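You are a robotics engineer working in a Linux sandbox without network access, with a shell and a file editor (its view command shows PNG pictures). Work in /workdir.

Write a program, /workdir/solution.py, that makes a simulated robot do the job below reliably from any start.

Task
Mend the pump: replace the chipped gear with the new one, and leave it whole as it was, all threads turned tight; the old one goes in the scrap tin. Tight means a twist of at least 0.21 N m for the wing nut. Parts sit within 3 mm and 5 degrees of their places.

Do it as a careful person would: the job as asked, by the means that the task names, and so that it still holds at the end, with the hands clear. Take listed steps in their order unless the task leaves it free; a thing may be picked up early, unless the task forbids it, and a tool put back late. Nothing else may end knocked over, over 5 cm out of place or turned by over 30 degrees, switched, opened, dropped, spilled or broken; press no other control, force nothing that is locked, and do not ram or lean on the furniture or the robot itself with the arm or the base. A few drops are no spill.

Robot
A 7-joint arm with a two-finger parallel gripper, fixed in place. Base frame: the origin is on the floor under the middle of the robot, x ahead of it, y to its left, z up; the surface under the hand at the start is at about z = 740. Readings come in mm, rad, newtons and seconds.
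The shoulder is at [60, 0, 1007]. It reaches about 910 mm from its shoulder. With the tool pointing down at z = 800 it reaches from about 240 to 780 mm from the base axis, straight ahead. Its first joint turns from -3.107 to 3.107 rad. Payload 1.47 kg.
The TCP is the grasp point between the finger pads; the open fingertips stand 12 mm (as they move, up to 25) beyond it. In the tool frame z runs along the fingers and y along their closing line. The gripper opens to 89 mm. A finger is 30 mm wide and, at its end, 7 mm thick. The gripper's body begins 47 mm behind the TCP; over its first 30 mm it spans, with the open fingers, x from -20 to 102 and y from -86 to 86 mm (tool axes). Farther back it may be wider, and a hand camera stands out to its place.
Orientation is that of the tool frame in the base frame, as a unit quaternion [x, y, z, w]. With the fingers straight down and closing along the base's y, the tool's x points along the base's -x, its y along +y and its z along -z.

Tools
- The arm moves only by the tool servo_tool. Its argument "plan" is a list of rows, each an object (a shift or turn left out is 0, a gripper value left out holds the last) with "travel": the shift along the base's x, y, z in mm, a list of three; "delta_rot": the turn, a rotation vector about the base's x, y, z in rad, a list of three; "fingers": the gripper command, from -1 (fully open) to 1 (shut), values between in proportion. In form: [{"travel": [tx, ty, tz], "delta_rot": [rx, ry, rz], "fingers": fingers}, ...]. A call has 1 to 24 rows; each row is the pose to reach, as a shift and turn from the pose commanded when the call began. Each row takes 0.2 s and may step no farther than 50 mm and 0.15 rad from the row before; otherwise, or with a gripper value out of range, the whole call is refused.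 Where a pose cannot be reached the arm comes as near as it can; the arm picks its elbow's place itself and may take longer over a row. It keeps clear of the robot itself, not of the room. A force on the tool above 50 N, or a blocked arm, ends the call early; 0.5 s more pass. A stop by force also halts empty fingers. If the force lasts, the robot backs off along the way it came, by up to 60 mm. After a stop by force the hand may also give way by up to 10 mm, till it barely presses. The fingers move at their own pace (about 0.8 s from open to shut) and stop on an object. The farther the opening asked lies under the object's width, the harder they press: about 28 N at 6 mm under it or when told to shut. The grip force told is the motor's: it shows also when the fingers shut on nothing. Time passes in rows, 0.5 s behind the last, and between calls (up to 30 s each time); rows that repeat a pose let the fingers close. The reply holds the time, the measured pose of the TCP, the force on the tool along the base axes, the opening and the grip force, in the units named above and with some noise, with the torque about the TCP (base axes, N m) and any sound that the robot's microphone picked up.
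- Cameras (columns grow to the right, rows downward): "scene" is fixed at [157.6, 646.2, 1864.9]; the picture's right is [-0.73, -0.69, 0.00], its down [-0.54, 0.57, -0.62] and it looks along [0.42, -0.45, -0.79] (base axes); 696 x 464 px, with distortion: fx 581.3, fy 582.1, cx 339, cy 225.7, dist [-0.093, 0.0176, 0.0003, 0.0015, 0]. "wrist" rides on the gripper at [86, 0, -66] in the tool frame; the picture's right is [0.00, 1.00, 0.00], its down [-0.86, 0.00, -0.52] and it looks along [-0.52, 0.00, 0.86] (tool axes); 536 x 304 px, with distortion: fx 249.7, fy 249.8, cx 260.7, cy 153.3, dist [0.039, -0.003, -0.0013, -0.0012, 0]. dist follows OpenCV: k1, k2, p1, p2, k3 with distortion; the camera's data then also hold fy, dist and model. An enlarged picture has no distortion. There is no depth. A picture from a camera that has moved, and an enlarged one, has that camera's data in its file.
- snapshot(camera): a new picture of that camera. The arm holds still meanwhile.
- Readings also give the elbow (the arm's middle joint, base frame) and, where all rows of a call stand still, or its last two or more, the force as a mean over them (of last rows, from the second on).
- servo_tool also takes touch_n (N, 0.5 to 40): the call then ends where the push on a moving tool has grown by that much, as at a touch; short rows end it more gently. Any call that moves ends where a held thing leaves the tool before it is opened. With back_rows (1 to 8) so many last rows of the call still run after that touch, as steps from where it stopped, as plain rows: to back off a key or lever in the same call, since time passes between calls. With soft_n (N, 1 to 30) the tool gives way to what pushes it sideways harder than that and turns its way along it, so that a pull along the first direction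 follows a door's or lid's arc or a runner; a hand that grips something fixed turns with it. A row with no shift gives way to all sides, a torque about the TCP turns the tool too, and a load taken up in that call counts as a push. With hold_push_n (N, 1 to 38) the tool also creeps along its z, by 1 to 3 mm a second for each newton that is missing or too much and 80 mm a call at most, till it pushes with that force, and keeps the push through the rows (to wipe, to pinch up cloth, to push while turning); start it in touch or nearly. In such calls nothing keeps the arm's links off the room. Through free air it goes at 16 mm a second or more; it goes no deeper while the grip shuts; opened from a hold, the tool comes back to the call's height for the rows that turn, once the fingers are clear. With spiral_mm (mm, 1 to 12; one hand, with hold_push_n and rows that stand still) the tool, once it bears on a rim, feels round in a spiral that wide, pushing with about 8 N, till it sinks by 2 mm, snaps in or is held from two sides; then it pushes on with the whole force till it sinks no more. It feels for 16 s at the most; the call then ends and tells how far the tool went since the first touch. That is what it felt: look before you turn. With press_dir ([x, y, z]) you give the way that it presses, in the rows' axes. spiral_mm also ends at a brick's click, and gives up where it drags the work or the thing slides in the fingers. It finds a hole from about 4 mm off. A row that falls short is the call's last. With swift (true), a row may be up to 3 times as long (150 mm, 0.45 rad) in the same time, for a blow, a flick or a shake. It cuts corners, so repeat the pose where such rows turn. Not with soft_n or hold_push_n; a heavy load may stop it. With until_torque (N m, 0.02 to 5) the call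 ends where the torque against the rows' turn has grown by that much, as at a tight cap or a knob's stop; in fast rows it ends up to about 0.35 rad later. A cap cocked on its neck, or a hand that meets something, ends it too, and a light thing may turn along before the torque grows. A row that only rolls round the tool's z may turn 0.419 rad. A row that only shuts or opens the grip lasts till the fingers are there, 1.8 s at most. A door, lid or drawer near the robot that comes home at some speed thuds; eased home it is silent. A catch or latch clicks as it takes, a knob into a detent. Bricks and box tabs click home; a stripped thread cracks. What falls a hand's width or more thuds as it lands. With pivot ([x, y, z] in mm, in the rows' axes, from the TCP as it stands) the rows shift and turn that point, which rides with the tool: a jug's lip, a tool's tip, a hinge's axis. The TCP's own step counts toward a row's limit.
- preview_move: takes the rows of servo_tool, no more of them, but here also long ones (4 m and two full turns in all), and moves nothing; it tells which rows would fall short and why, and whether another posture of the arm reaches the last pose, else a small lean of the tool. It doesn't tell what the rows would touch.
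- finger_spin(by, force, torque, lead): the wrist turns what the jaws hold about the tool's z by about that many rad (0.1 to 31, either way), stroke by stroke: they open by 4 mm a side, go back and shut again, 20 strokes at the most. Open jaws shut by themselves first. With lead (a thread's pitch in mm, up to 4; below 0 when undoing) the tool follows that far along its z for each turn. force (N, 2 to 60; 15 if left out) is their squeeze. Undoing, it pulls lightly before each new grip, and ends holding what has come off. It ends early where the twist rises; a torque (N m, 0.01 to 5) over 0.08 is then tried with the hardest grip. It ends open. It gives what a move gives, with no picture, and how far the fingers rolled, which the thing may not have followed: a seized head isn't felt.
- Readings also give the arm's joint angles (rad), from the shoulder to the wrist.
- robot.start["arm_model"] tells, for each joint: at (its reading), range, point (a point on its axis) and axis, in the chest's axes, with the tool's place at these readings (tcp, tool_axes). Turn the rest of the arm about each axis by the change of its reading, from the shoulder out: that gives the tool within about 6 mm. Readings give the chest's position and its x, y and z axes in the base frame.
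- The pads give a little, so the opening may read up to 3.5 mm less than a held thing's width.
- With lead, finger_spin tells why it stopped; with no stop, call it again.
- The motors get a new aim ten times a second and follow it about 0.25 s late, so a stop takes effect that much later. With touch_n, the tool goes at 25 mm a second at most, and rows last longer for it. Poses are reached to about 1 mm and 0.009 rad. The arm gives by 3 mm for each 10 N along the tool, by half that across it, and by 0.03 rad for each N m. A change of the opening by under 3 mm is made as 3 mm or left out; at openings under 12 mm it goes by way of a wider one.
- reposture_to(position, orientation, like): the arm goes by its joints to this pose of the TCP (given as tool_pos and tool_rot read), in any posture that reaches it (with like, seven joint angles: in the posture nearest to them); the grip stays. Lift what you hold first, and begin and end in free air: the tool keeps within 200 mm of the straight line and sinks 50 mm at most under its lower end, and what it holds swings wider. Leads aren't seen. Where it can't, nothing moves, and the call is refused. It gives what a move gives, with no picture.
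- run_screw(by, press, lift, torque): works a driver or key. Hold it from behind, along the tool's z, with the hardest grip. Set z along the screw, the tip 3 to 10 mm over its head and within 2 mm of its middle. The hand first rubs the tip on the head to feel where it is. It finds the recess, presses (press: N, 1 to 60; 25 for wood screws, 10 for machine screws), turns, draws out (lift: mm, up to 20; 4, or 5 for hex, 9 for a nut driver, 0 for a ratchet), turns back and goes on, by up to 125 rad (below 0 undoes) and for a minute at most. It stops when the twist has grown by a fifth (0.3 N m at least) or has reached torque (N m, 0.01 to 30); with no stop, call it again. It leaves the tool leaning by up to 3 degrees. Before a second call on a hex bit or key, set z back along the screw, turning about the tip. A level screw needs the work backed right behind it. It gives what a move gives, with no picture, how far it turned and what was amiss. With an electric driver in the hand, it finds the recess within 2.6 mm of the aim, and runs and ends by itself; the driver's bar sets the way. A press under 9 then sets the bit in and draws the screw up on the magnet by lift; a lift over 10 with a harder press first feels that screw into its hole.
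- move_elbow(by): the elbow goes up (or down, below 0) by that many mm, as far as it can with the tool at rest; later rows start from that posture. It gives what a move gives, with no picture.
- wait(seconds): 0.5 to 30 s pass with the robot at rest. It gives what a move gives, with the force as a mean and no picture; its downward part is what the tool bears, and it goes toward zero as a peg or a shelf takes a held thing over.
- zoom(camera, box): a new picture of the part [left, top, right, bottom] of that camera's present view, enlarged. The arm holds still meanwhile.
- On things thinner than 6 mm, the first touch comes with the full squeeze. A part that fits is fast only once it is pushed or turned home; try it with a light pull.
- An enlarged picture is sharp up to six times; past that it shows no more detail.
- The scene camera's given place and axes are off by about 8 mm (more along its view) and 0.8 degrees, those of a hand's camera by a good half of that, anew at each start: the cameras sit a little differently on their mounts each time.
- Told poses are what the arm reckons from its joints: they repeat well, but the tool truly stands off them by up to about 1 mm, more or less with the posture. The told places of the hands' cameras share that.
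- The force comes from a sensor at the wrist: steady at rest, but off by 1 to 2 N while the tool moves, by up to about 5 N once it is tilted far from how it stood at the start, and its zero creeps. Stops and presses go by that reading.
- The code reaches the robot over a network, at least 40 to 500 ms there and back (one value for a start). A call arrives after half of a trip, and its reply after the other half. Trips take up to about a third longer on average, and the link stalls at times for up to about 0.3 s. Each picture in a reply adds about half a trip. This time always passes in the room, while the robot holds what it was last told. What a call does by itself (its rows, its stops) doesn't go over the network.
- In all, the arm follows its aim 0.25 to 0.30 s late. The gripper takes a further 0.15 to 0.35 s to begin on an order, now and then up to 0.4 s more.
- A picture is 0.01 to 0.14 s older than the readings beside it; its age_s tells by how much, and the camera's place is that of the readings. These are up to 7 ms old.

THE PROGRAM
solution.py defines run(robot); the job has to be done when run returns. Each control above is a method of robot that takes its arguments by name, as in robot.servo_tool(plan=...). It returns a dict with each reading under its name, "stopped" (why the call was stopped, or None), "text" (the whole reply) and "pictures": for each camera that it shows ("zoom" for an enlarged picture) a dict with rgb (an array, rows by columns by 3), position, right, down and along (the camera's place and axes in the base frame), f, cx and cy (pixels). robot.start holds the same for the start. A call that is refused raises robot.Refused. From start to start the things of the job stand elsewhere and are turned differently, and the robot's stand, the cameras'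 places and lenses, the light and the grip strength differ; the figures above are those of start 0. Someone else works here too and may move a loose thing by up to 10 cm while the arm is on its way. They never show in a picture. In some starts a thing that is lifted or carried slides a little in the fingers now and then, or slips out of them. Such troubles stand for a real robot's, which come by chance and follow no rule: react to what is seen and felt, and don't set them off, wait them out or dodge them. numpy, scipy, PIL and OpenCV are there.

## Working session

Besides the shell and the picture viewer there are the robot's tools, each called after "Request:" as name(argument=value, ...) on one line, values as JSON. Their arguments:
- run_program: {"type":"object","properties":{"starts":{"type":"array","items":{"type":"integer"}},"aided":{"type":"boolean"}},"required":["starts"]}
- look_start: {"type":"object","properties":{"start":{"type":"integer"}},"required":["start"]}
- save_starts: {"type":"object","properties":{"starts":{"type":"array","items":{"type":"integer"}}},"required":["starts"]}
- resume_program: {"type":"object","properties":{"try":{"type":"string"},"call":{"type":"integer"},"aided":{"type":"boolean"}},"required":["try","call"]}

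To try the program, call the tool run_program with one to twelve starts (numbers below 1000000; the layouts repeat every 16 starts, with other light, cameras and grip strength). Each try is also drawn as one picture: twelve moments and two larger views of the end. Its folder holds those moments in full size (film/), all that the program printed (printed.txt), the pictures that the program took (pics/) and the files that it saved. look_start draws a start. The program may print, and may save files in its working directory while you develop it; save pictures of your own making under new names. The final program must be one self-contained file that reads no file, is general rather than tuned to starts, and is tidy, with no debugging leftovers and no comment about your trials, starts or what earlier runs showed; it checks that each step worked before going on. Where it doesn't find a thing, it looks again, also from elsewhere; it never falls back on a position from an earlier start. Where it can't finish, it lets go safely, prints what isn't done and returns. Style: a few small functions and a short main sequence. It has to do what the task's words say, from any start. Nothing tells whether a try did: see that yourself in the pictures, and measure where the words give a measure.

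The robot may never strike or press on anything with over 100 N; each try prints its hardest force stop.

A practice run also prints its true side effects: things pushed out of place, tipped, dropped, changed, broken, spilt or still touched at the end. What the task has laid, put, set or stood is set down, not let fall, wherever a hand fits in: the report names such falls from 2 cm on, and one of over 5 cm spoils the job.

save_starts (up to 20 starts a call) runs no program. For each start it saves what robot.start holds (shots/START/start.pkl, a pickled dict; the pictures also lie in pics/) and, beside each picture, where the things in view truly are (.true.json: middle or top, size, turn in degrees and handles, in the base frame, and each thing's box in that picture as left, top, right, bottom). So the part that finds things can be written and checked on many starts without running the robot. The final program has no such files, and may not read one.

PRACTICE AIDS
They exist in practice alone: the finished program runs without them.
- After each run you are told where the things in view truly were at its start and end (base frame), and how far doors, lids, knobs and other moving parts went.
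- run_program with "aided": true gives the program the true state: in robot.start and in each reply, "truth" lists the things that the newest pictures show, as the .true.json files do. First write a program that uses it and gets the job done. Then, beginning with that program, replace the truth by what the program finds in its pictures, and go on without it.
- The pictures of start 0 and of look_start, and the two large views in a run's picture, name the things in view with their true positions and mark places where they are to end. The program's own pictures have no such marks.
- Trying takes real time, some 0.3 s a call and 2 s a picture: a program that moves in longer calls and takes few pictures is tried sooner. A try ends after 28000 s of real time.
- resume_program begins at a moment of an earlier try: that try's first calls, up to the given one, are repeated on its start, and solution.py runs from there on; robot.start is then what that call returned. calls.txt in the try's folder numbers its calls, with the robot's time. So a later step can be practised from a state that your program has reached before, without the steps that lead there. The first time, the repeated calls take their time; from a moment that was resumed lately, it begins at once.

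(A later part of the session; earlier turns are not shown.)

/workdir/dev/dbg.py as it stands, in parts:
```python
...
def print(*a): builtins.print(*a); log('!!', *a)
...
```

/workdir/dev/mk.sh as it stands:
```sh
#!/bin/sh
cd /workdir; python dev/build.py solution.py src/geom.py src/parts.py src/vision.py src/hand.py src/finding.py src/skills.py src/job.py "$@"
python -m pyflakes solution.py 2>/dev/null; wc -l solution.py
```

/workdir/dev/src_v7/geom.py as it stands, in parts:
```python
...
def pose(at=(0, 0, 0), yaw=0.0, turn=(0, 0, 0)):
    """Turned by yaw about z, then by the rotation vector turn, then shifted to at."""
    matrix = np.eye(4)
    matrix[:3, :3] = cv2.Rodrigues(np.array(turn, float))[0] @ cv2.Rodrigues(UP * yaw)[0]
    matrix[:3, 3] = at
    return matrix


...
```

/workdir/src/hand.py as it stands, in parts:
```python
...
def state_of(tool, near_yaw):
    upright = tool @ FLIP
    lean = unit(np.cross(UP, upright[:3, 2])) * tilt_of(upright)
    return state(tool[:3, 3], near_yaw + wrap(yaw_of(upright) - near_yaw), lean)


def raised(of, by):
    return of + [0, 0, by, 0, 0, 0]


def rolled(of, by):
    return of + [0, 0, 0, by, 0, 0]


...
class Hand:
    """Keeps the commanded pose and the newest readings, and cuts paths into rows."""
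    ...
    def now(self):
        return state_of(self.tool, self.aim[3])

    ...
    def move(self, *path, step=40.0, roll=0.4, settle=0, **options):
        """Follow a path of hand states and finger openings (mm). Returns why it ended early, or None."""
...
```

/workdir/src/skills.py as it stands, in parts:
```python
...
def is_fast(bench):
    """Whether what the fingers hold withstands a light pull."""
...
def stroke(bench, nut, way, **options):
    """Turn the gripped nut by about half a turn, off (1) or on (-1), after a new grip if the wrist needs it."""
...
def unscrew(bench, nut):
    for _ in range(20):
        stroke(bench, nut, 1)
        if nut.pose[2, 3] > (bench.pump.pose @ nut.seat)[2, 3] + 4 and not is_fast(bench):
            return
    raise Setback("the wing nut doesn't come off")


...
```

```bash
cd /workdir; for s in 168 172; do f=runs/035_start$s/log.txt; echo "## $s"; awk '/===== put_on new gear/,/===== put_on cover/' $f | grep -v zoom | sed -E 's/ j .*//' | cut -c1-220 | grep -E "PUMP|INHAND|touch_n.: 4|hold_push|!!|REFINE1f.*gear"; done
```

```text
## 168
    PUMP pump at [634.6 279.5 784.3] yaw 89.9 tilt 0.0 [0.1 3.9 0.4] gear -17.9
    INHAND [-0.5 -0.  57. ] pitch 0.0 new gear at [539.3   4.9 807.6] yaw 1.7 tilt 0.2
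    INHAND [-0.3  0.2 56.9] pitch 0.0 new gear at [633.8 261.8 889.1] yaw 0.3 tilt 0.3
#243  {'touch_n': 4} 579.8; p: [635.6, 260.8, 842.4]; F: [-0.8, -0.2, 0.3]; T: [0.07, -0.13, 0.02]; gap: 10.1; gf: 27.8; stopped in row 21: touch; online yaw -270 lean 0
#244  {'touch_n': 4} 581.2; p: [635.6, 260.8, 842.4]; F: [-1.3, -0.8, 0.6]; T: [0.12, -0.1, 0.02]; gap: 10.1; gf: 27.9; stopped in row 3: touch; online yaw -270 lean 0
#245  {'hold_push_n': 8, 'spiral_mm': 3} 598.3; p: [633.6, 265.3, 830.5]; F: [0.3, -0.3, -0.1]; T: [0.16, -0.06, 0.05]; gap: 10.1; gf: 28.1; the tool went since the first touch: [-1.8, 4.2, -11.6]; stopped in row 2: it s
#246  {'touch_n': 4} 599.7; p: [633.7, 265.2, 830.3]; F: [-0.3, -0.6, 0.3]; T: [0.12, -0.04, 0.04]; gap: 10.1; gf: 27.2; stopped in row 3: touch; online yaw -269 lean 2
#247  {'hold_push_n': 4} 604.6; p: [634.3, 265.5, 829.9]; F: [-0.1, -0.8, 2.6]; T: [0.05, -0.07, -0.1]; gap: 10.1; gf: 28.1 yaw -270 lean 1
#248  {'touch_n': 4} 606.0; p: [634.3, 265.5, 829.9]; F: [0.2, -0.7, 0.7]; T: [0.09, -0.09, 0.0]; gap: 10.1; gf: 27.6; stopped in row 3: touch; online yaw -269 lean 2
#249  {'hold_push_n': 8, 'spiral_mm': 3} 612.3; p: [632.5, 263.9, 829.9]; F: [0.1, -0.8, -0.7]; T: [0.07, -0.15, 0.02]; gap: 10.1; gf: 27.6; the tool went since the first touch: [-1.8, -1.8, 0.2]; stopped in row 2: it sa
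#250  {'touch_n': 4} 613.7; p: [633.0, 264.2, 829.8]; F: [-0.4, -0.8, 0.0]; T: [0.04, -0.08, 0.01]; gap: 10.1; gf: 28.3; stopped in row 3: touch; online yaw -269 lean 3
#251  {'hold_push_n': 4} 618.5; p: [633.0, 264.0, 829.6]; F: [0.3, -1.0, 3.0]; T: [0.06, -0.06, -0.03]; gap: 10.1; gf: 27.9 yaw -270 lean 3
#252  {'touch_n': 4} 619.9; p: [633.1, 264.0, 829.6]; F: [0.9, -0.2, 0.8]; T: [0.07, -0.13, 0.0]; gap: 10.1; gf: 27.9; stopped in row 3: touch; online yaw -269 lean 3
!! Setback: the new gear doesn't go in.
    PUMP pump at [634.2 279.5 784.3] yaw 89.8 tilt 0.0 [0.1 3.9 0.4] gear 10.8
    REFINE1f 0.61 new gear at [395.6 492.3 761.5] yaw -65.7 tilt 0.0
    INHAND [ 0.   0.4 53.3] pitch 0.0 new gear at [396.  491.9 795.2] yaw -65.5 tilt 0.4
    INHAND [ 1.   0.4 55.4] pitch 0.0 new gear at [634.4 260.7 887.4] yaw -7.4 tilt 0.3
#282  {'touch_n': 4} 702.8; p: [634.2, 262.9, 823.6]; F: [0.4, 1.4, -1.3]; T: [0.13, -0.13, 0.01]; gap: 10.1; gf: 27.9 yaw -277 lean 0
#283  {'touch_n': 4} 704.2; p: [634.5, 263.2, 821.6]; F: [-0.7, 0.9, 0.1]; T: [0.09, -0.01, 0.01]; gap: 10.1; gf: 28.5; stopped in row 2: touch; online yaw -277 lean 0
#284  {'touch_n': 4} 705.7; p: [634.3, 263.2, 821.6]; F: [-0.9, 0.4, 0.4]; T: [0.1, -0.02, 0.01]; gap: 10.1; gf: 27.9; stopped in row 3: touch; online yaw -277 lean 0
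    PUMP pump at [634.3 279.9 784.3] yaw 89.7 tilt 0.0 [0.1 3.9 0.4] gear 10.5
    REFINE1f 0.79 new gear at [634.5 262.  788.3] yaw 100.3 tilt 0.0
## 172
    PUMP pump at [622.7 325.8 783.6] yaw 88.5 tilt 0.0 [-0.5 -0.7  5.1] gear 18.5
    INHAND [-0.5  0.1 54. ] pitch 0.0 new gear at [589.6  75.4 807.9] yaw 21.8 tilt 0.5
    INHAND [-0.5  0.1 54. ] pitch 0.0 new gear at [621.8 307.7 886.7] yaw -1.3 tilt 0.4
#317  {'touch_n': 4} 660.3; p: [623.2, 307.6, 847.9]; F: [-0.2, 0.3, -0.3]; T: [-0.03, -0.01, 0.01]; gap: 10.1; gf: 27.5; stopped in row 19: touch; online yaw -290 lean 0
#318  {'touch_n': 4} 661.5; p: [622.9, 307.5, 847.8]; F: [-0.3, 0.1, -0.1]; T: [-0.01, -0.01, 0.02]; gap: 10.1; gf: 27.9; stopped in row 3: touch; online yaw -290 lean 0
#319  {'hold_push_n': 8, 'spiral_mm': 3} 670.9; p: [621.2, 310.7, 840.5]; F: [0.2, 0.1, -1.9]; T: [0.0, 0.03, 0.01]; gap: 10.1; gf: 28.5; the tool went since the first touch: [-1.5, 3.3, -7.1]; stopped in row 2: it sank 
#320  {'touch_n': 4} 672.3; p: [621.6, 311.2, 833.9]; F: [-0.2, -0.3, -0.5]; T: [0.02, 0.02, 0.02]; gap: 10.1; gf: 27.7; stopped in row 4: touch; online yaw -290 lean 0
#321  {'hold_push_n': 4} 676.7; p: [621.7, 310.2, 829.9]; F: [2.1, -1.4, -0.8]; T: [-0.08, -0.05, 0.01]; gap: 10.1; gf: 27.5 yaw -289 lean 1
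#322  {'touch_n': 4} 677.9; p: [621.5, 310.2, 828.2]; F: [1.9, -1.7, -1.0]; T: [-0.07, -0.06, 0.03]; gap: 10.1; gf: 27.9; stopped in row 3: touch; online yaw -289 lean 1
#323  {'hold_push_n': 8, 'spiral_mm': 3} 686.5; p: [621.2, 307.0, 827.6]; F: [0.5, 0.0, 0.6]; T: [-0.05, -0.01, 0.01]; gap: 10.1; gf: 27.8; the tool went since the first touch: [-0.7, -3.0, -0.8]; stopped in row 2: it sa
#324  {'touch_n': 4} 687.6; p: [621.3, 307.5, 827.1]; F: [-0.2, -0.2, 0.4]; T: [0.02, -0.05, 0.01]; gap: 10.1; gf: 28.0; stopped in row 3: touch; online yaw -289 lean 1
#325  {'hold_push_n': 4} 692.0; p: [621.7, 307.5, 827.0]; F: [-1.2, 2.2, 2.6]; T: [0.06, 0.06, -0.02]; gap: 10.1; gf: 28.0 yaw -289 lean 1
#326  {'touch_n': 4} 693.1; p: [621.7, 307.6, 827.0]; F: [0.0, 1.4, 1.1]; T: [0.05, 0.03, 0.01]; gap: 10.1; gf: 28.0; stopped in row 3: touch; online yaw -289 lean 1
!! Setback: the new gear doesn't go in.
    PUMP pump at [622.1 326.  783.6] yaw 88.4 tilt 0.0 [-0.5 -0.7  5.1] gear 11.7
    REFINE1f 0.31 new gear at [593.8   2.7 780.8] yaw -47.2 tilt 0.0
    INHAND [-1.6 -0.5 54. ] pitch 0.0 new gear at [596.3   4.4 806.8] yaw -47.4 tilt 0.3
    INHAND [-1.9 -0.8 54.9] pitch 0.0 new gear at [621.6 308.3 887.5] yaw -44.2 tilt 0.2
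#350  {'touch_n': 4} 742.2; p: [620.0, 307.5, 822.1]; F: [2.1, 1.6, -2.1]; T: [0.07, -0.07, 0.02]; gap: 10.1; gf: 27.6 yaw -313 lean 0
#351  {'touch_n': 4} 743.4; p: [620.6, 307.7, 820.6]; F: [0.7, 0.5, -0.4]; T: [0.01, 0.01, 0.02]; gap: 10.1; gf: 27.7; stopped in row 3: touch; online yaw -313 lean 0
#352  {'touch_n': 4} 744.5; p: [620.6, 307.7, 820.6]; F: [0.5, 0.4, 0.4]; T: [0.02, -0.01, 0.02]; gap: 10.1; gf: 27.8; stopped in row 3: touch; online yaw -313 lean 0
    PUMP pump at [621.7 326.1 783.6] yaw 88.4 tilt 0.0 [-0.5 -0.7  5.1] gear 11.4
    REFINE1f 0.66 new gear at [622.1 308.7 787.6] yaw 101.0 tilt 0.0
```

```bash
cd /workdir; f=runs/035_start172/log.txt; sed -n "205,250p;334,362p" $f | grep -v zoom | sed -E 's/ j .*//' | cut -c1-220
```

```text
#151   305.2; p: [634.5, 277.7, 841.8]; F: [-0.1, -0.5, -0.1]; T: [-0.04, -0.03, 0.03]; gap: 3.1; gf: 25.2 yaw -55 lean 0
#152   309.6; p: [634.6, 277.7, 842.1]; F: [-1.2, -1.1, -0.3]; T: [0.0, 0.04, 0.01]; gap: 3.1; gf: 25.3 yaw -234 lean 0
#153   311.8; p: [634.7, 277.7, 842.7]; F: [-0.1, 0.0, 0.0]; T: [-0.03, 0.02, 0.01]; gap: 3.1; gf: 25.7 yaw -414 lean 0
#154   316.2; p: [634.4, 278.0, 843.1]; F: [-0.4, -0.4, 0.0]; T: [0.0, -0.01, -0.02]; gap: 3.1; gf: 25.1 yaw -234 lean 0
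#155   318.4; p: [634.8, 277.6, 843.5]; F: [1.2, -1.7, -0.1]; T: [0.01, -0.01, 0.02]; gap: 3.1; gf: 25.0 yaw -414 lean 0
#156   322.9; p: [634.5, 278.0, 843.2]; F: [-1.3, -0.8, 0.0]; T: [0.01, 0.01, 0.01]; gap: 3.1; gf: 25.5 yaw 126 lean 0
#157   325.0; p: [634.7, 277.8, 843.5]; F: [0.5, -0.3, -0.2]; T: [0.02, -0.01, 0.0]; gap: 3.1; gf: 25.7 yaw -414 lean 0
#158   326.0; p: [634.6, 277.8, 843.6]; F: [2.5, 1.1, -4.8]; T: [0.05, -0.07, 0.02]; gap: 3.1; gf: 25.7 yaw -54 lean 0
    OFF 2.9 [ 0.1 -0.4 -2.9]
#159   326.8; p: [634.7, 277.8, 843.6]; F: [0.0, -0.4, -0.2]; T: [0.02, 0.0, 0.02]; gap: 3.1; gf: 25.2 yaw -54 lean 0
#160   331.3; p: [634.4, 278.1, 843.6]; F: [-1.0, -0.7, -0.2]; T: [-0.01, 0.06, 0.01]; gap: 3.1; gf: 25.2 yaw 125 lean 0
#161   333.6; p: [634.8, 277.7, 844.0]; F: [1.2, -1.6, 0.1]; T: [0.0, -0.02, -0.01]; gap: 3.1; gf: 25.9 yaw -414 lean 0
#162   334.6; p: [634.8, 277.7, 844.0]; F: [4.0, -1.1, -4.7]; T: [0.04, -0.08, 0.0]; gap: 3.1; gf: 25.4 yaw -54 lean 0
    OFF 3.1 [ 0.3 -0.5 -3. ]
#163   335.4; p: [634.8, 277.7, 843.9]; F: [1.8, -2.2, 0.0]; T: [-0.02, -0.01, 0.0]; gap: 3.1; gf: 25.5 yaw -54 lean 0
#164   339.8; p: [634.6, 277.7, 844.5]; F: [-0.5, -0.5, -0.1]; T: [0.0, 0.01, -0.01]; gap: 3.1; gf: 25.2 yaw 125 lean 0
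#165   342.0; p: [634.4, 277.7, 844.9]; F: [0.1, 0.1, -0.2]; T: [0.0, 0.02, -0.01]; gap: 3.1; gf: 25.8 yaw -414 lean 0
#166   343.0; p: [634.4, 277.7, 844.9]; F: [1.4, 0.7, -4.5]; T: [0.04, 0.0, 0.02]; gap: 3.1; gf: 24.8 yaw -54 lean 0
    OFF 2.6 [-0.1 -0.5 -2.6]
#167   343.8; p: [634.4, 277.7, 844.9]; F: [-0.6, -0.2, -0.2]; T: [-0.01, 0.04, 0.01]; gap: 3.1; gf: 25.9 yaw -54 lean 0
#168   348.0; p: [634.3, 278.0, 845.1]; F: [-0.6, -1.2, 0.4]; T: [0.02, 0.02, -0.01]; gap: 3.1; gf: 24.9 yaw 125 lean 0
#169   350.2; p: [634.6, 277.7, 845.5]; F: [0.9, -2.2, 1.3]; T: [0.04, 0.03, -0.02]; gap: 3.1; gf: 25.2 yaw -55 lean 0
#170   351.2; p: [634.5, 277.7, 845.5]; F: [3.6, -1.3, -2.5]; T: [0.04, -0.04, -0.01]; gap: 3.1; gf: 24.7 yaw -55 lean 0
    OFF 2.5 [-0.  -0.5 -2.5]
#171   352.0; p: [634.6, 277.7, 845.5]; F: [2.1, -2.1, 0.4]; T: [0.02, 0.01, -0.01]; gap: 3.1; gf: 24.9 yaw -55 lean 0
#172   356.3; p: [634.2, 278.2, 845.5]; F: [0.7, 0.4, -0.1]; T: [0.01, -0.03, 0.0]; gap: 3.1; gf: 25.9 yaw -234 lean 0
#173   358.5; p: [634.4, 278.1, 845.8]; F: [0.0, -0.4, 1.9]; T: [-0.04, -0.02, 0.01]; gap: 3.1; gf: 26.0 yaw -55 lean 0
#174   359.5; p: [634.4, 277.8, 847.9]; F: [0.3, -0.3, -0.2]; T: [0.01, 0.01, 0.01]; gap: 3.1; gf: 25.8 yaw -55 lean 0
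#175   360.3; p: [634.6, 277.9, 846.0]; F: [0.1, -0.5, 0.5]; T: [0.04, -0.01, 0.01]; gap: 3.1; gf: 25.3 yaw -55 lean 0
#176  {'touch_n': 12} 361.7; p: [634.4, 277.6, 865.0]; F: [0.0, 0.0, -0.3]; T: [0.02, -0.01, 0.01]; gap: 3.1; gf: 25.4 yaw -55 lean 0
#177   362.7; p: [634.2, 278.8, 890.7]; F: [0.3, 0.1, 0.1]; T: [-0.01, 0.04, 0.01]; gap: 0.0; gf: 22.4; stopped in row 1: the held thing left the tool; the commanded pose is now the measured one yaw -55 lean 0
!! Setback: the wing nut slipped out of the fingers.
#178   364.8; p: [634.0, 278.4, 931.1]; F: [0.0, -0.1, -0.1]; T: [0.01, 0.0, 0.01]; gap: 16.0; gf: 0.0 yaw -55 lean 0
#179   368.2; p: [564.8, 268.1, 1007.8]; F: [0.0, -0.2, -0.2]; T: [0.03, -0.02, 0.02]; gap: 88.9; gf: 0.0 yaw 9 lean 0
    RECOG 0.55 wing nut [635. 277. 804.] [(0.55, 0), (0.3, 175), (0.21, 121), (0.21, 43)] 0.9s wing nut at [636.5 277.5 815.3] yaw 124.9 tilt 0.0
#182   371.2; p: [429.9, 129.7, 1049.9]; F: [0.0, 0.0, -0.1]; T: [0.0, 0.01, 0.01]; gap: 88.9; gf: 0.0 yaw 2 lean 0
#183 reposture_to  373.4; p: [430.2, 130.0, 1050.3]; F: [0.1, -0.1, 0.1]; T: [0.02, 0.01, 0.01]; gap: 88.9; gf: 0.1 yaw 2 lean 0
#184   378.7; p: [549.3, 215.3, 1001.7]; F: [0.0, 0.2, 0.5]; T: [-0.03, -0.01, 0.02]; gap: 88.9; gf: 0.0 yaw 181 lean 0
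#185   382.9; p: [636.5, 277.6, 965.6]; F: [0.0, 0.0, 0.1]; T: [0.01, -0.01, 0.02]; gap: 88.9; gf: 0.0 yaw -312 lean 0
    REFINE1 0.65 wing nut at [634.9 277.7 819.1] yaw 125.3 tilt 0.0
    RECOG 0.65 wing nut [637. 277. 806.] [(0.65, 0), (0.65, 0), (0.24, 120), (0.23, 46)] 0.9s wing nut at [634.9 277.7 819.1] yaw 125.3 tilt 0.0
    REFINE1 0.16 wing nut at [634.9 277.5 828.7] yaw 53.7 tilt 179.0
#187   386.4; p: [430.0, 129.8, 1049.4]; F: [0.2, 0.2, -0.1]; T: [-0.01, 0.02, 0.01]; gap: 88.9; gf: 0.1 yaw -312 lean 0
#236   503.2; p: [628.5, 275.4, 969.7]; F: [0.1, 0.1, -0.4]; T: [-0.01, 0.0, 0.01]; gap: 88.9; gf: 0.0 yaw -272 lean 0
    REFINE1 0.09 wing nut at [625.1 272.4 817.4] yaw 123.9 tilt 0.0
    RECOG 0.67 wing nut [628. 275. 811.] [(0.67, 0), (0.44, 6), (0.35, 177), (0.32, 37)] 0.9s wing nut at [620.7 274.1 819.3] yaw 124.7 tilt 0.0
    REFINE1 0.21 wing nut at [620.8 273.5 830.5] yaw -178.6 tilt 177.1
    GRIP proper w 3.2 tip [ 0.  0. 11.] line [0. 1. 0.] lean 0 0.0s
#238   507.6; p: [620.4, 273.8, 915.9]; F: [-0.1, 0.2, -0.1]; T: [-0.01, -0.02, 0.02]; gap: 18.7; gf: 0.1 yaw -235 lean 1
#239   509.1; p: [621.5, 274.2, 882.1]; F: [0.0, 0.0, -0.1]; T: [0.01, 0.0, 0.01]; gap: 18.7; gf: 0.0 yaw -235 lean 1
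    OFF 1.7 [0.8 0.1 1.5]
    REFINE2 0.60 wing nut at [620.6 275.  818.1] yaw 125.0 tilt 0.0
    RECOG 0.60 wing nut [621. 274. 810.] [(0.6, 0), (0.6, 0), (0.5, 177), (0.42, 178)] 0.9s wing nut at [621.  274.5 818.9] yaw 125.1 tilt 0.0
    REFINE1 0.19 wing nut at [621.  276.  825.5] yaw -15.0 tilt 176.9
#241   512.0; p: [620.6, 274.9, 870.0]; F: [0.0, 0.0, -0.2]; T: [0.01, 0.0, 0.01]; gap: 18.7; gf: 0.0 yaw -235 lean 1
#242  {'touch_n': 5} 513.8; p: [621.1, 274.9, 845.0]; F: [0.1, 0.2, 0.1]; T: [-0.02, 0.01, 0.01]; gap: 18.7; gf: 0.0 yaw -235 lean 1
#243   515.0; p: [620.9, 274.7, 845.1]; F: [-0.8, -0.5, 0.3]; T: [-0.03, 0.04, 0.01]; gap: 3.1; gf: 25.2 yaw -235 lean 1
#244   517.2; p: [620.3, 275.6, 845.8]; F: [-1.8, 1.2, -0.5]; T: [0.01, 0.05, 0.0]; gap: 3.1; gf: 25.4 yaw -414 lean 0
#245   518.2; p: [620.2, 275.0, 848.3]; F: [-1.6, 1.6, -1.7]; T: [0.05, 0.08, 0.01]; gap: 3.1; gf: 25.8 yaw -54 lean 0
#246   519.0; p: [620.4, 275.3, 846.2]; F: [-2.9, 1.8, 0.0]; T: [0.03, 0.08, 0.01]; gap: 3.1; gf: 25.1 yaw -54 lean 1
#247  {'touch_n': 12} 520.4; p: [620.8, 274.8, 865.8]; F: [0.0, 0.1, -0.4]; T: [0.0, 0.0, 0.01]; gap: 3.1; gf: 25.0 yaw -54 lean 0
#248   521.3; p: [620.4, 274.4, 890.5]; F: [0.1, 0.2, -0.4]; T: [-0.02, 0.02, 0.02]; gap: 3.1; gf: 25.1 yaw -54 lean 0
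    INHAND [-1.1  0.5 34.6] pitch 0.0 wing nut at [621.5 273.9 864.9] yaw -54.8 tilt 0.3
    SPOT [465.  85. 748.] 0.0s
#250   526.9; p: [492.7, 117.1, 895.9]; F: [0.0, 0.3, -0.6]; T: [-0.05, 0.0, 0.01]; gap: 3.1; gf: 25.1 yaw -233 lean 0
#251   528.9; p: [466.1, 82.8, 827.3]; F: [0.1, 0.1, -0.2]; T: [-0.01, 0.0, 0.02]; gap: 3.1; gf: 25.6 yaw -271 lean 0
#252   529.7; p: [464.9, 83.5, 800.3]; F: [-0.1, 0.2, -0.3]; T: [-0.02, 0.0, 0.0]; gap: 3.1; gf: 25.3 yaw -271 lean 0
#253  {'touch_n': 3} 532.5; p: [465.4, 83.7, 775.3]; F: [0.0, -0.1, 0.0]; T: [0.02, -0.03, 0.01]; gap: 3.1; gf: 24.8; stopped in row 11: touch; online yaw -271 lean 0
#254   534.7; p: [465.0, 83.7, 811.4]; F: [0.0, -0.1, -0.1]; T: [0.03, 0.0, 0.0]; gap: 18.7; gf: 0.1 yaw -271 lean 0
```

```bash
cd /workdir; grep -l "the arm stopped" runs/*/printed.txt runs/*/log.txt 2>/dev/null | sort -u | head -30; echo; for f in runs/02[5-9]_start*/log.txt runs/03*_start*/log.txt; do awk -v f=${f:5:12} '/^=====/{s=$0; sl=0} /slipped/{sl=1} /REFINE2 .*wing nut/{ if (sl) {match($0,/at \[[^]]*\]/); p=substr($0,RSTART+4,RLENGTH-5); split(p,a," "); if (a[3]>805) print f, s, $0}}' $f; done | cut -c1-160
```

```text
runs/020_start72/log.txt
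runs/020_start72/printed.txt
runs/024_start101/log.txt
runs/024_start101/printed.txt
runs/024_start102/log.txt
runs/024_start102/printed.txt
runs/025_start107/log.txt
runs/025_start107/printed.txt
runs/025_start108/log.txt
runs/025_start108/printed.txt
runs/026_start105/log.txt
runs/026_start105/printed.txt
runs/026_start108/log.txt
runs/026_start108/printed.txt
runs/026_start109/log.txt
runs/026_start109/printed.txt
runs/027_start104/log.txt
runs/027_start104/printed.txt
runs/027_start109/log.txt
runs/027_start109/printed.txt
runs/030_start118/log.txt
runs/030_start118/printed.txt
runs/035_start172/log.txt
runs/035_start172/printed.txt

030_start118 ===== take_off wing nut     REFINE2 0.58 wing nut at [685.  282.3 819.1] yaw 124.8 tilt 0.0
030_start118 ===== take_off wing nut     REFINE2 0.56 wing nut at [685.5 282.  818.8] yaw 125.2 tilt 0.0
030_start118 ===== take_off wing nut     REFINE2 0.64 wing nut at [684.3 283.4 817.9] yaw 125.2 tilt 0.0
030_start118 ===== take_off wing nut     REFINE2 0.60 wing nut at [697.  284.5 816.5] yaw 108.6 tilt 0.0
035_start172 ===== take_off wing nut     REFINE2 0.64 wing nut at [634.8 277.5 819. ] yaw 125.0 tilt 0.0
035_start172 ===== take_off wing nut     REFINE2 0.58 wing nut at [628.2 275.6 818.8] yaw 125.9 tilt 0.0
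035_start172 ===== take_off wing nut     REFINE2 0.63 wing nut at [628.3 275.4 819.6] yaw 125.8 tilt 0.0
035_start172 ===== take_off wing nut     REFINE2 0.60 wing nut at [620.6 275.  818.1] yaw 125.0 tilt 0.0
```

```bash
cd /workdir; sed -n '200,208p' runs/035_start172/calls.txt | cut -c1-160; f=runs/030_start118/log.txt; awk '/===== take_off wing nut/{c++} c==1' $f | awk '/slipped/{g=1} g' | grep -v zoom | grep -E "gf: 2|!!|REFINE2" | sed -E 's/ j .*//' | cut -c1-220 | head -40; cat dev/build.py
```

```text
200 421.9 s zoom
201 424.6 s servo_tool
202 426.4 s servo_tool
203 427.8 s servo_tool
204 432.1 s servo_tool
205 434.1 s servo_tool
206 436.5 s servo_tool
207 442.5 s servo_tool
208 444.7 s servo_tool
!! Setback: the wing nut slipped out of the fingers.
    REFINE2 0.58 wing nut at [685.  282.3 819.1] yaw 124.8 tilt 0.0
#171   331.5; p: [685.2, 281.8, 846.2]; F: [0.6, 0.2, 0.5]; T: [0.0, 0.02, 0.01]; gap: 3.1; gf: 26.0 yaw -235 lean 0
#172   333.1; p: [684.8, 281.8, 845.8]; F: [0.1, -1.1, 1.7]; T: [0.02, 0.06, -0.03]; gap: 0.0; gf: 21.9; stopped in row 5: the held thing left the tool; the commanded pose is now the measured one yaw -129 lean 0
!! Setback: the arm stopped: stopped in row 5: the held thing left the tool; the commanded pose is now the measured one.
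    REFINE2 0.56 wing nut at [685.5 282.  818.8] yaw 125.2 tilt 0.0
#185   363.0; p: [685.1, 282.2, 846.5]; F: [-1.1, -1.0, 0.6]; T: [-0.01, 0.09, 0.01]; gap: 3.1; gf: 25.8 yaw -55 lean 0
#186   367.6; p: [685.2, 282.0, 846.0]; F: [-1.5, -0.9, 0.3]; T: [-0.02, 0.08, 0.01]; gap: 3.1; gf: 25.5 yaw -235 lean 0
#187   369.3; p: [685.3, 282.6, 846.5]; F: [-0.5, -0.4, 1.5]; T: [-0.02, 0.07, -0.01]; gap: 0.0; gf: 22.3; stopped in row 5: the held thing left the tool; the commanded pose is now the measured one yaw -129 lean 0
!! Setback: the arm stopped: stopped in row 5: the held thing left the tool; the commanded pose is now the measured one.
    REFINE2 0.64 wing nut at [684.3 283.4 817.9] yaw 125.2 tilt 0.0
#198   392.4; p: [684.6, 282.8, 845.0]; F: [0.1, -0.6, 0.7]; T: [0.03, 0.11, 0.01]; gap: 3.1; gf: 25.4 yaw -235 lean 0
#199   394.8; p: [685.2, 283.3, 845.9]; F: [0.8, -0.1, 0.8]; T: [0.0, 0.13, 0.01]; gap: 0.0; gf: 21.3; stopped in row 8: the held thing left the tool; the commanded pose is now the measured one yaw -72 lean 0
!! Setback: the arm stopped: stopped in row 8: the held thing left the tool; the commanded pose is now the measured one.
    REFINE2 0.60 wing nut at [697.  284.5 816.5] yaw 108.6 tilt 0.0
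#210   419.9; p: [697.2, 283.9, 843.9]; F: [0.3, -0.2, 0.4]; T: [0.02, 0.03, 0.01]; gap: 3.1; gf: 25.5 yaw -71 lean 0
#211   424.5; p: [697.2, 284.3, 843.8]; F: [0.8, -0.6, 0.3]; T: [0.07, 0.1, 0.01]; gap: 3.1; gf: 25.7 yaw -251 lean 0
#212   426.9; p: [696.8, 285.7, 844.2]; F: [0.3, 3.2, 0.4]; T: [0.13, 0.08, 0.01]; gap: 3.1; gf: 24.8 yaw -77 lean 0
#213   427.8; p: [696.4, 285.5, 844.2]; F: [-0.1, 2.6, 0.4]; T: [0.12, 0.09, 0.0]; gap: 3.1; gf: 25.2 yaw -56 lean 0
#214   428.9; p: [696.5, 285.7, 845.2]; F: [-0.9, 2.1, -0.4]; T: [0.12, 0.11, 0.0]; gap: 3.1; gf: 24.9 yaw -56 lean 0
#215   429.9; p: [696.4, 285.6, 844.1]; F: [-1.3, 1.9, 0.8]; T: [0.09, 0.16, 0.0]; gap: 3.1; gf: 25.3 yaw -56 lean 0
#216   434.3; p: [696.9, 284.4, 844.0]; F: [0.9, 0.3, 0.6]; T: [0.06, 0.04, 0.0]; gap: 3.1; gf: 25.4 yaw 124 lean 0
#217   436.6; p: [696.8, 285.3, 844.1]; F: [-0.8, 1.9, 0.6]; T: [0.11, 0.1, 0.0]; gap: 3.1; gf: 25.4 yaw -416 lean 0
#218   437.7; p: [696.9, 285.1, 846.3]; F: [-0.6, 2.0, -0.8]; T: [0.08, 0.13, 0.0]; gap: 3.1; gf: 24.9 yaw -56 lean 0
#219   438.7; p: [696.8, 285.3, 844.8]; F: [-1.6, 1.8, 0.9]; T: [0.11, 0.15, 0.0]; gap: 3.1; gf: 25.2 yaw -56 lean 0
#220  {'touch_n': 12} 440.2; p: [697.0, 284.4, 864.3]; F: [0.6, -0.2, 0.5]; T: [0.03, 0.08, 0.0]; gap: 3.1; gf: 25.6 yaw -56 lean 0
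#221   442.0; p: [697.2, 284.7, 888.5]; F: [0.5, -0.5, 0.4]; T: [0.07, 0.06, 0.01]; gap: 3.1; gf: 25.2 yaw -56 lean 0
#223   444.9; p: [534.3, 408.3, 826.8]; F: [0.6, -0.3, 0.8]; T: [0.05, 0.08, 0.0]; gap: 3.1; gf: 25.4 yaw -94 lean 0
#224   446.6; p: [534.0, 408.6, 800.1]; F: [0.5, -0.3, 0.4]; T: [0.05, 0.06, 0.01]; gap: 3.1; gf: 25.9 yaw -94 lean 0
#225  {'touch_n': 3} 449.6; p: [534.5, 409.1, 774.0]; F: [0.5, -0.4, 1.1]; T: [0.07, 0.07, 0.01]; gap: 3.1; gf: 25.7; stopped in row 11: touch; online yaw -94 lean 0
#!/usr/bin/env python3
"""build.py out file... : concatenate sources, dropping imports of each other"""
import sys,re
out,*fs=sys.argv[1:]
txt=''
for f in fs:
    s=open(f).read()
    s=re.sub(r'^from (geom|parts|vision|hand|finding|skills|job|dbg) import \*\n+','',s,flags=re.M)
    txt+=('\n\n' if txt else '')+s.rstrip('\n')+'\n'
open(out,'w').write(txt)
```

```bash
cd /workdir; cat > dev/exp1.py <<'E'
def run(robot):
    hand = Hand(robot); hand.aim = state_of(hand.tool, np.radians(-55))
    def say(tag):
        r = hand.reading
        print(tag, np.round(r["tool_pos"], 1), "yaw %.0f" % np.degrees(hand.now[3]), "F", r["ft_force"], "T", r["wrist_torque"], "gap", r["finger_gap"], r["stopped"], [l for l in r["text"].split("\n") if "heard" in l])
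    say("start")
    hand.move(raised(hand.aim, 3), settle=1); say("pull 3")
    hand.move(raised(hand.aim, 3), settle=1); say("pull 6")
    hand.move(raised(hand.aim, -6), settle=1); say("back")
    for k in range(6):
        hand.move(rolled(hand.aim, 0.05), settle=1); say("undo")
    hand.move(rolled(hand.aim, -0.3), settle=1); say("back")
    for k in range(8):
        hand.move(rolled(hand.aim, -0.07), settle=1); say("do")
    hand.move(raised(hand.aim, 3), settle=1); say("pull 3")
    hand.move(raised(hand.aim, -3), settle=1); say("back")
    for k in range(12):
        hand.move(rolled(hand.aim, 0.07), settle=1); say("undo")
    hand.move(raised(hand.aim, 3), settle=1); say("pull 3")
E
dev/mk.sh dev/exp1.py
```

```text
1429 solution.py
```

Request:
resume_program(try="035_start172", call=203)

```text
start 172: the program ran to its end; ended at 461 s after 33 calls; force stops 0; side effects: gp nut1 is still touched; picture: runs/036_start172/film.png
truly, at the start (base frame, mm): new gear middle [590.0, 76.0, 774.0], turned -158.0 degrees; pump cover middle [635.0, 330.0, 804.0], turned -90.0 degrees; belt pulley middle [635.0, 348.0, 828.0], turned -90.0 degrees; wing nut middle [635.0, 382.0, 813.0], turned -90.0 degrees; wing nut middle [635.0, 278.0, 813.0], turned -90.0 degrees; yellow shaft cap middle [635.0, 348.0, 851.0], turned -90.0 degrees; tin top [740.0, 80.0, 756.0], turned -90.0 degrees
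truly, at the end (base frame, mm): drive gear middle [634.0, 348.0, 809.0], turned -90.0 degrees; new gear middle [590.0, 76.0, 774.0], turned -158.0 degrees; pump cover middle [634.0, 330.0, 804.0], turned -90.0 degrees; belt pulley middle [445.0, 206.0, 754.0], turned -90.0 degrees; wing nut middle [634.0, 279.0, 822.0], turned -37.0 degrees; yellow shaft cap middle [465.0, 366.0, 748.0], turned -90.0 degrees; tin top [740.0, 80.0, 756.0], turned -90.0 degrees; pump body middle [634.0, 330.0, 784.0], turned -90.0 degrees; pump parts board middle [675.0, 330.0, 751.0], turned -90.0 degrees; scrap tin middle [740.0, 80.0, 767.0], turned -90.0 degrees; gear pump leaflet middle [945.0, 330.0, 873.0], turned -90.0 degrees
[-0.3, 0.7, -0.1] T [-0.01, -0.02, -0.8] gap 6.2 None []
undo [635.  277.  846.2] yaw -44 F [0.2, 0.4, 0.0] T [-0.03, -0.02, -0.81] gap 8.2 None []
undo [635.5 277.1 846.5] yaw -41 F [0.2, 0.2, -0.1] T [-0.04, -0.05, -0.81] gap 9.8 None []
undo [635.7 276.9 846.5] yaw -38 F [1.7, -0.9, -0.1] T [-0.19, -0.12, -0.82] gap 10.9 None []
back [635.7 276.1 846.1] yaw -53 F [2.1, -3.2, 0.4] T [0.07, 0.04, 0.0] gap 3.1 None []
do [635.5 276.1 846.1] yaw -57 F [1.8, -2.7, 0.6] T [-0.02, -0.02, 0.03] gap 3.1 None []
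do [635.4 276.  846.1] yaw -61 F [1.6, -3.1, 0.5] T [0.06, -0.02, 0.04] gap 3.1 None []
do [635.2 275.9 846.1] yaw -66 F [2.1, -2.7, 0.5] T [0.06, 0.0, 0.04] gap 3.1 None []
do [635.2 276.1 845.8] yaw -69 F [2.1, -2.9, 0.4] T [0.01, -0.03, 0.04] gap 3.1 None []
do [635.1 276.1 845.8] yaw -73 F [-0.4, -3.9, 1.2] T [-0.03, 0.01, 0.04] gap 3.1 None []
do [635.  276.1 845.7] yaw -78 F [-0.4, -4.0, 1.4] T [0.05, 0.04, 0.03] gap 3.1 None []
do [634.8 276.  845.7] yaw -82 F [0.1, -4.5, 0.9] T [0.08, 0.02, 0.05] gap 3.1 None []
do [634.6 275.7 845.9] yaw -85 F [-0.1, -3.7, 0.9] T [-0.1, 0.03, 0.03] gap 3.1 None []
pull 3 [634.7 275.7 845.9] yaw -86 F [2.5, -2.3, -3.6] T [-0.12, -0.09, 0.04] gap 3.1 None []
back [634.7 275.7 845.9] yaw -86 F [0.2, -3.4, 0.8] T [-0.14, -0.01, 0.04] gap 3.1 None []
undo [634.7 275.7 845.9] yaw -82 F [0.7, -3.7, 0.6] T [-0.07, 0.03, -0.01] gap 3.1 None []
undo [634.9 275.8 845.9] yaw -78 F [0.2, -3.2, 0.9] T [-0.03, 0.0, -0.01] gap 3.1 None []
undo [635.1 275.9 845.9] yaw -74 F [0.2, -3.8, 0.9] T [0.01, 0.03, -0.01] gap 3.1 None []
undo [635.1 275.9 845.9] yaw -70 F [0.5, -3.9, 0.8] T [-0.07, 0.02, -0.01] gap 3.1 None []
undo [635.3 276.1 845.9] yaw -66 F [2.2, -2.1, 0.2] T [-0.03, -0.05, -0.01] gap 3.1 None []
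undo [635.5 276.2 845.9] yaw -62 F [2.1, -2.2, 0.0] T [-0.18, -0.15, -0.02] gap 3.1 None []
undo [635.6 276.2 845.9] yaw -58 F [2.4, -2.5, 0.0] T [-0.15, -0.11, -0.02] gap 3.1 None []
undo [635.5 276.7 846. ] yaw -53 F [1.9, -2.4, 0.2] T [-0.04, -0.08, 0.01] gap 3.1 None []
undo [635.6 276.7 846. ] yaw -50 F [1.9, -2.4, 0.1] T [-0.05, -0.06, 0.01] gap 3.1 None []
undo [635.7 276.7 846. ] yaw -45 F [2.4, -2.7, -0.2] T [-0.07, -0.09, 0.01] gap 3.1 None []
undo [635.7 276.9 846. ] yaw -42 F [2.5, -2.8, -0.2] T [-0.05, -0.06, 0.01] gap 3.1 None []
undo [635.7 276.8 846.4] yaw -37 F [3.8, -1.3, -0.9] T [-0.03, -0.12, 0.02] gap 3.1 None []
pull 3 [635.7 277.1 849. ] yaw -37 F [2.3, -1.8, -1.1] T [-0.04, -0.07, 0.01] gap 3.1 None []
```

```bash
cd /workdir; export PYTHONDONTWRITEBYTECODE=1; head -8 runs/036_start172/printed.txt; python - <<'E'
p='src/skills.py'; s=open(p).read()
old='''    for _ in range(20):
        stroke(bench, nut, 1)
        if nut.pose[2, 3] > (bench.pump.pose @ nut.seat)[2, 3] + 4 and not is_fast(bench):
'''
new='''    """Turn the gripped nut off. One that has dropped onto its stud is jammed there until it is turned on a little."""
    high = (bench.pump.pose @ nut.seat)[2, 3] + 4
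    if nut.pose[2, 3] > high:
        stroke(bench, nut, -1, until_torque=0.15)
    for _ in range(20):
        stroke(bench, nut, 1)
        if nut.pose[2, 3] > high and not is_fast(bench):
'''
assert old in s; open(p,'w').write(s.replace(old,new))
E
awk 'length>120' src/*.py; dev/mk.sh dev/dbg.py; awk '/===== put_on wing nut/,/===== put_on pulley/' runs/035_start175/log.txt | grep -B12 -A6 "0.55\]" | sed -E 's/ j .*//' | cut -c1-220
```

```text
start [634.8 277.1 846.1] yaw -55 F [0.1, 0.1, 0.0] T [0.01, -0.05, 0.01] gap 3.1 None []
pull 3 [634.8 277.3 849.4] yaw -55 F [-0.2, -0.1, -0.5] T [0.03, -0.03, 0.0] gap 3.1 None []
pull 6 [635.  277.4 851.9] yaw -55 F [-0.1, -0.1, -0.3] T [0.03, -0.01, 0.01] gap 3.1 None []
back [634.6 277.2 846. ] yaw -55 F [-0.1, 0.0, -1.0] T [-0.01, -0.01, 0.02] gap 3.1 None []
undo [634.6 277.2 846. ] yaw -53 F [-0.6, 0.2, -0.4] T [0.01, -0.04, -0.4] gap 3.5 None []
undo [634.7 277.2 846. ] yaw -50 F [-0.4, 0.6, -0.2] T [-0.02, -0.04, -0.76] gap 5.1 None []
undo [634.8 277.1 846.1] yaw -47 F [-0.3, 0.7, -0.1] T [-0.01, -0.02, -0.8] gap 6.2 None []
undo [635.  277.  846.2] yaw -44 F [0.2, 0.4, 0.0] T [-0.03, -0.02, -0.81] gap 8.2 None []
1484 solution.py
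    RECOG 0.63 wing nut [409. 138. 739.] [(0.63, 90), (0.63, 90), (0.34, 177), (0.28, 121)] 0.6s wing nut at [409.3 139.1 745.2] yaw 23.8 tilt 90.6
    REFINE1 0.13 wing nut at [409.8 130.5 746.8] yaw -26.7 tilt 91.5
#357   792.1; p: [410.5, 128.4, 789.6]; F: [-0.2, -0.2, 0.3]; T: [0.05, -0.05, 0.01]; gap: 44.8; gf: 0.0 yaw -265 lean 0
#358  {'touch_n': 5} 794.3; p: [410.7, 128.8, 764.0]; F: [0.0, -0.4, 0.5]; T: [0.08, -0.02, 0.02]; gap: 44.8; gf: 0.1 yaw -265 lean 0
#359   796.2; p: [411.3, 128.4, 765.0]; F: [0.4, 0.2, 3.3]; T: [0.14, -0.03, 0.01]; gap: 29.0; gf: 27.9 yaw -265 lean 0
    OFF 1.8 [1.  0.2 1.5]
#360  {'touch_n': 12} 797.3; p: [410.4, 128.1, 771.4]; F: [-0.2, -0.4, 0.1]; T: [0.06, -0.04, 0.02]; gap: 29.0; gf: 27.9 yaw -265 lean 0
#361   798.2; p: [410.1, 128.3, 796.3]; F: [0.0, -0.4, -0.4]; T: [0.07, -0.01, 0.01]; gap: 29.0; gf: 27.8 yaw -265 lean 0
#362 zoom d086
    INHAND [-18.7  -0.3  18.9] pitch 91.3 wing nut at [409.6 138.  777.2] yaw 24.3 tilt 91.2
    SPOT [412. 130. 748.] 0.0s
#363   804.2; p: [413.0, 116.9, 892.0]; F: [0.2, -0.4, 0.4]; T: [0.06, 0.02, 0.01]; gap: 29.0; gf: 27.8 yaw -98 lean 0
#364   807.5; p: [413.0, 115.7, 819.3]; F: [3.8, -2.2, 0.0]; T: [0.12, 0.21, 0.55]; gap: 29.0; gf: 28.2 yaw -90 lean 68
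#365   808.4; p: [412.7, 116.1, 792.4]; F: [3.5, -1.8, -0.2]; T: [0.1, 0.19, 0.51]; gap: 29.0; gf: 28.2 yaw -90 lean 69
#366  {'touch_n': 3} 811.4; p: [413.1, 115.7, 765.8]; F: [3.8, -2.3, -0.1]; T: [0.15, 0.21, 0.55]; gap: 29.0; gf: 28.5; stopped in row 12: touch; online yaw -90 lean 68
#367   813.8; p: [412.8, 82.3, 779.4]; F: [3.8, -2.3, 0.1]; T: [0.13, 0.21, 0.56]; gap: 45.1; gf: 0.1 yaw -90 lean 68
#368   818.1; p: [430.1, 130.3, 1050.4]; F: [0.0, -0.5, 0.2]; T: [0.08, 0.0, 0.02]; gap: 45.1; gf: 0.0 yaw -90 lean 0
#369 reposture_to  819.0; p: [430.1, 130.2, 1049.9]; F: [0.1, -0.3, 0.0]; T: [0.04, 0.01, 0.02]; gap: 45.1; gf: 0.0 yaw -90 lean 0
#370   824.6; p: [412.4, 129.9, 899.6]; F: [-0.1, -0.5, 0.5]; T: [0.08, -0.01, 0.01]; gap: 45.1; gf: 0.0 yaw -270 lean 0
#371   826.1; p: [412.5, 130.0, 899.7]; F: [-0.2, -0.2, 0.5]; T: [0.04, -0.03, 0.01]; gap: 88.9; gf: 0.1 yaw -270 lean 0
#372 zoom d087
```

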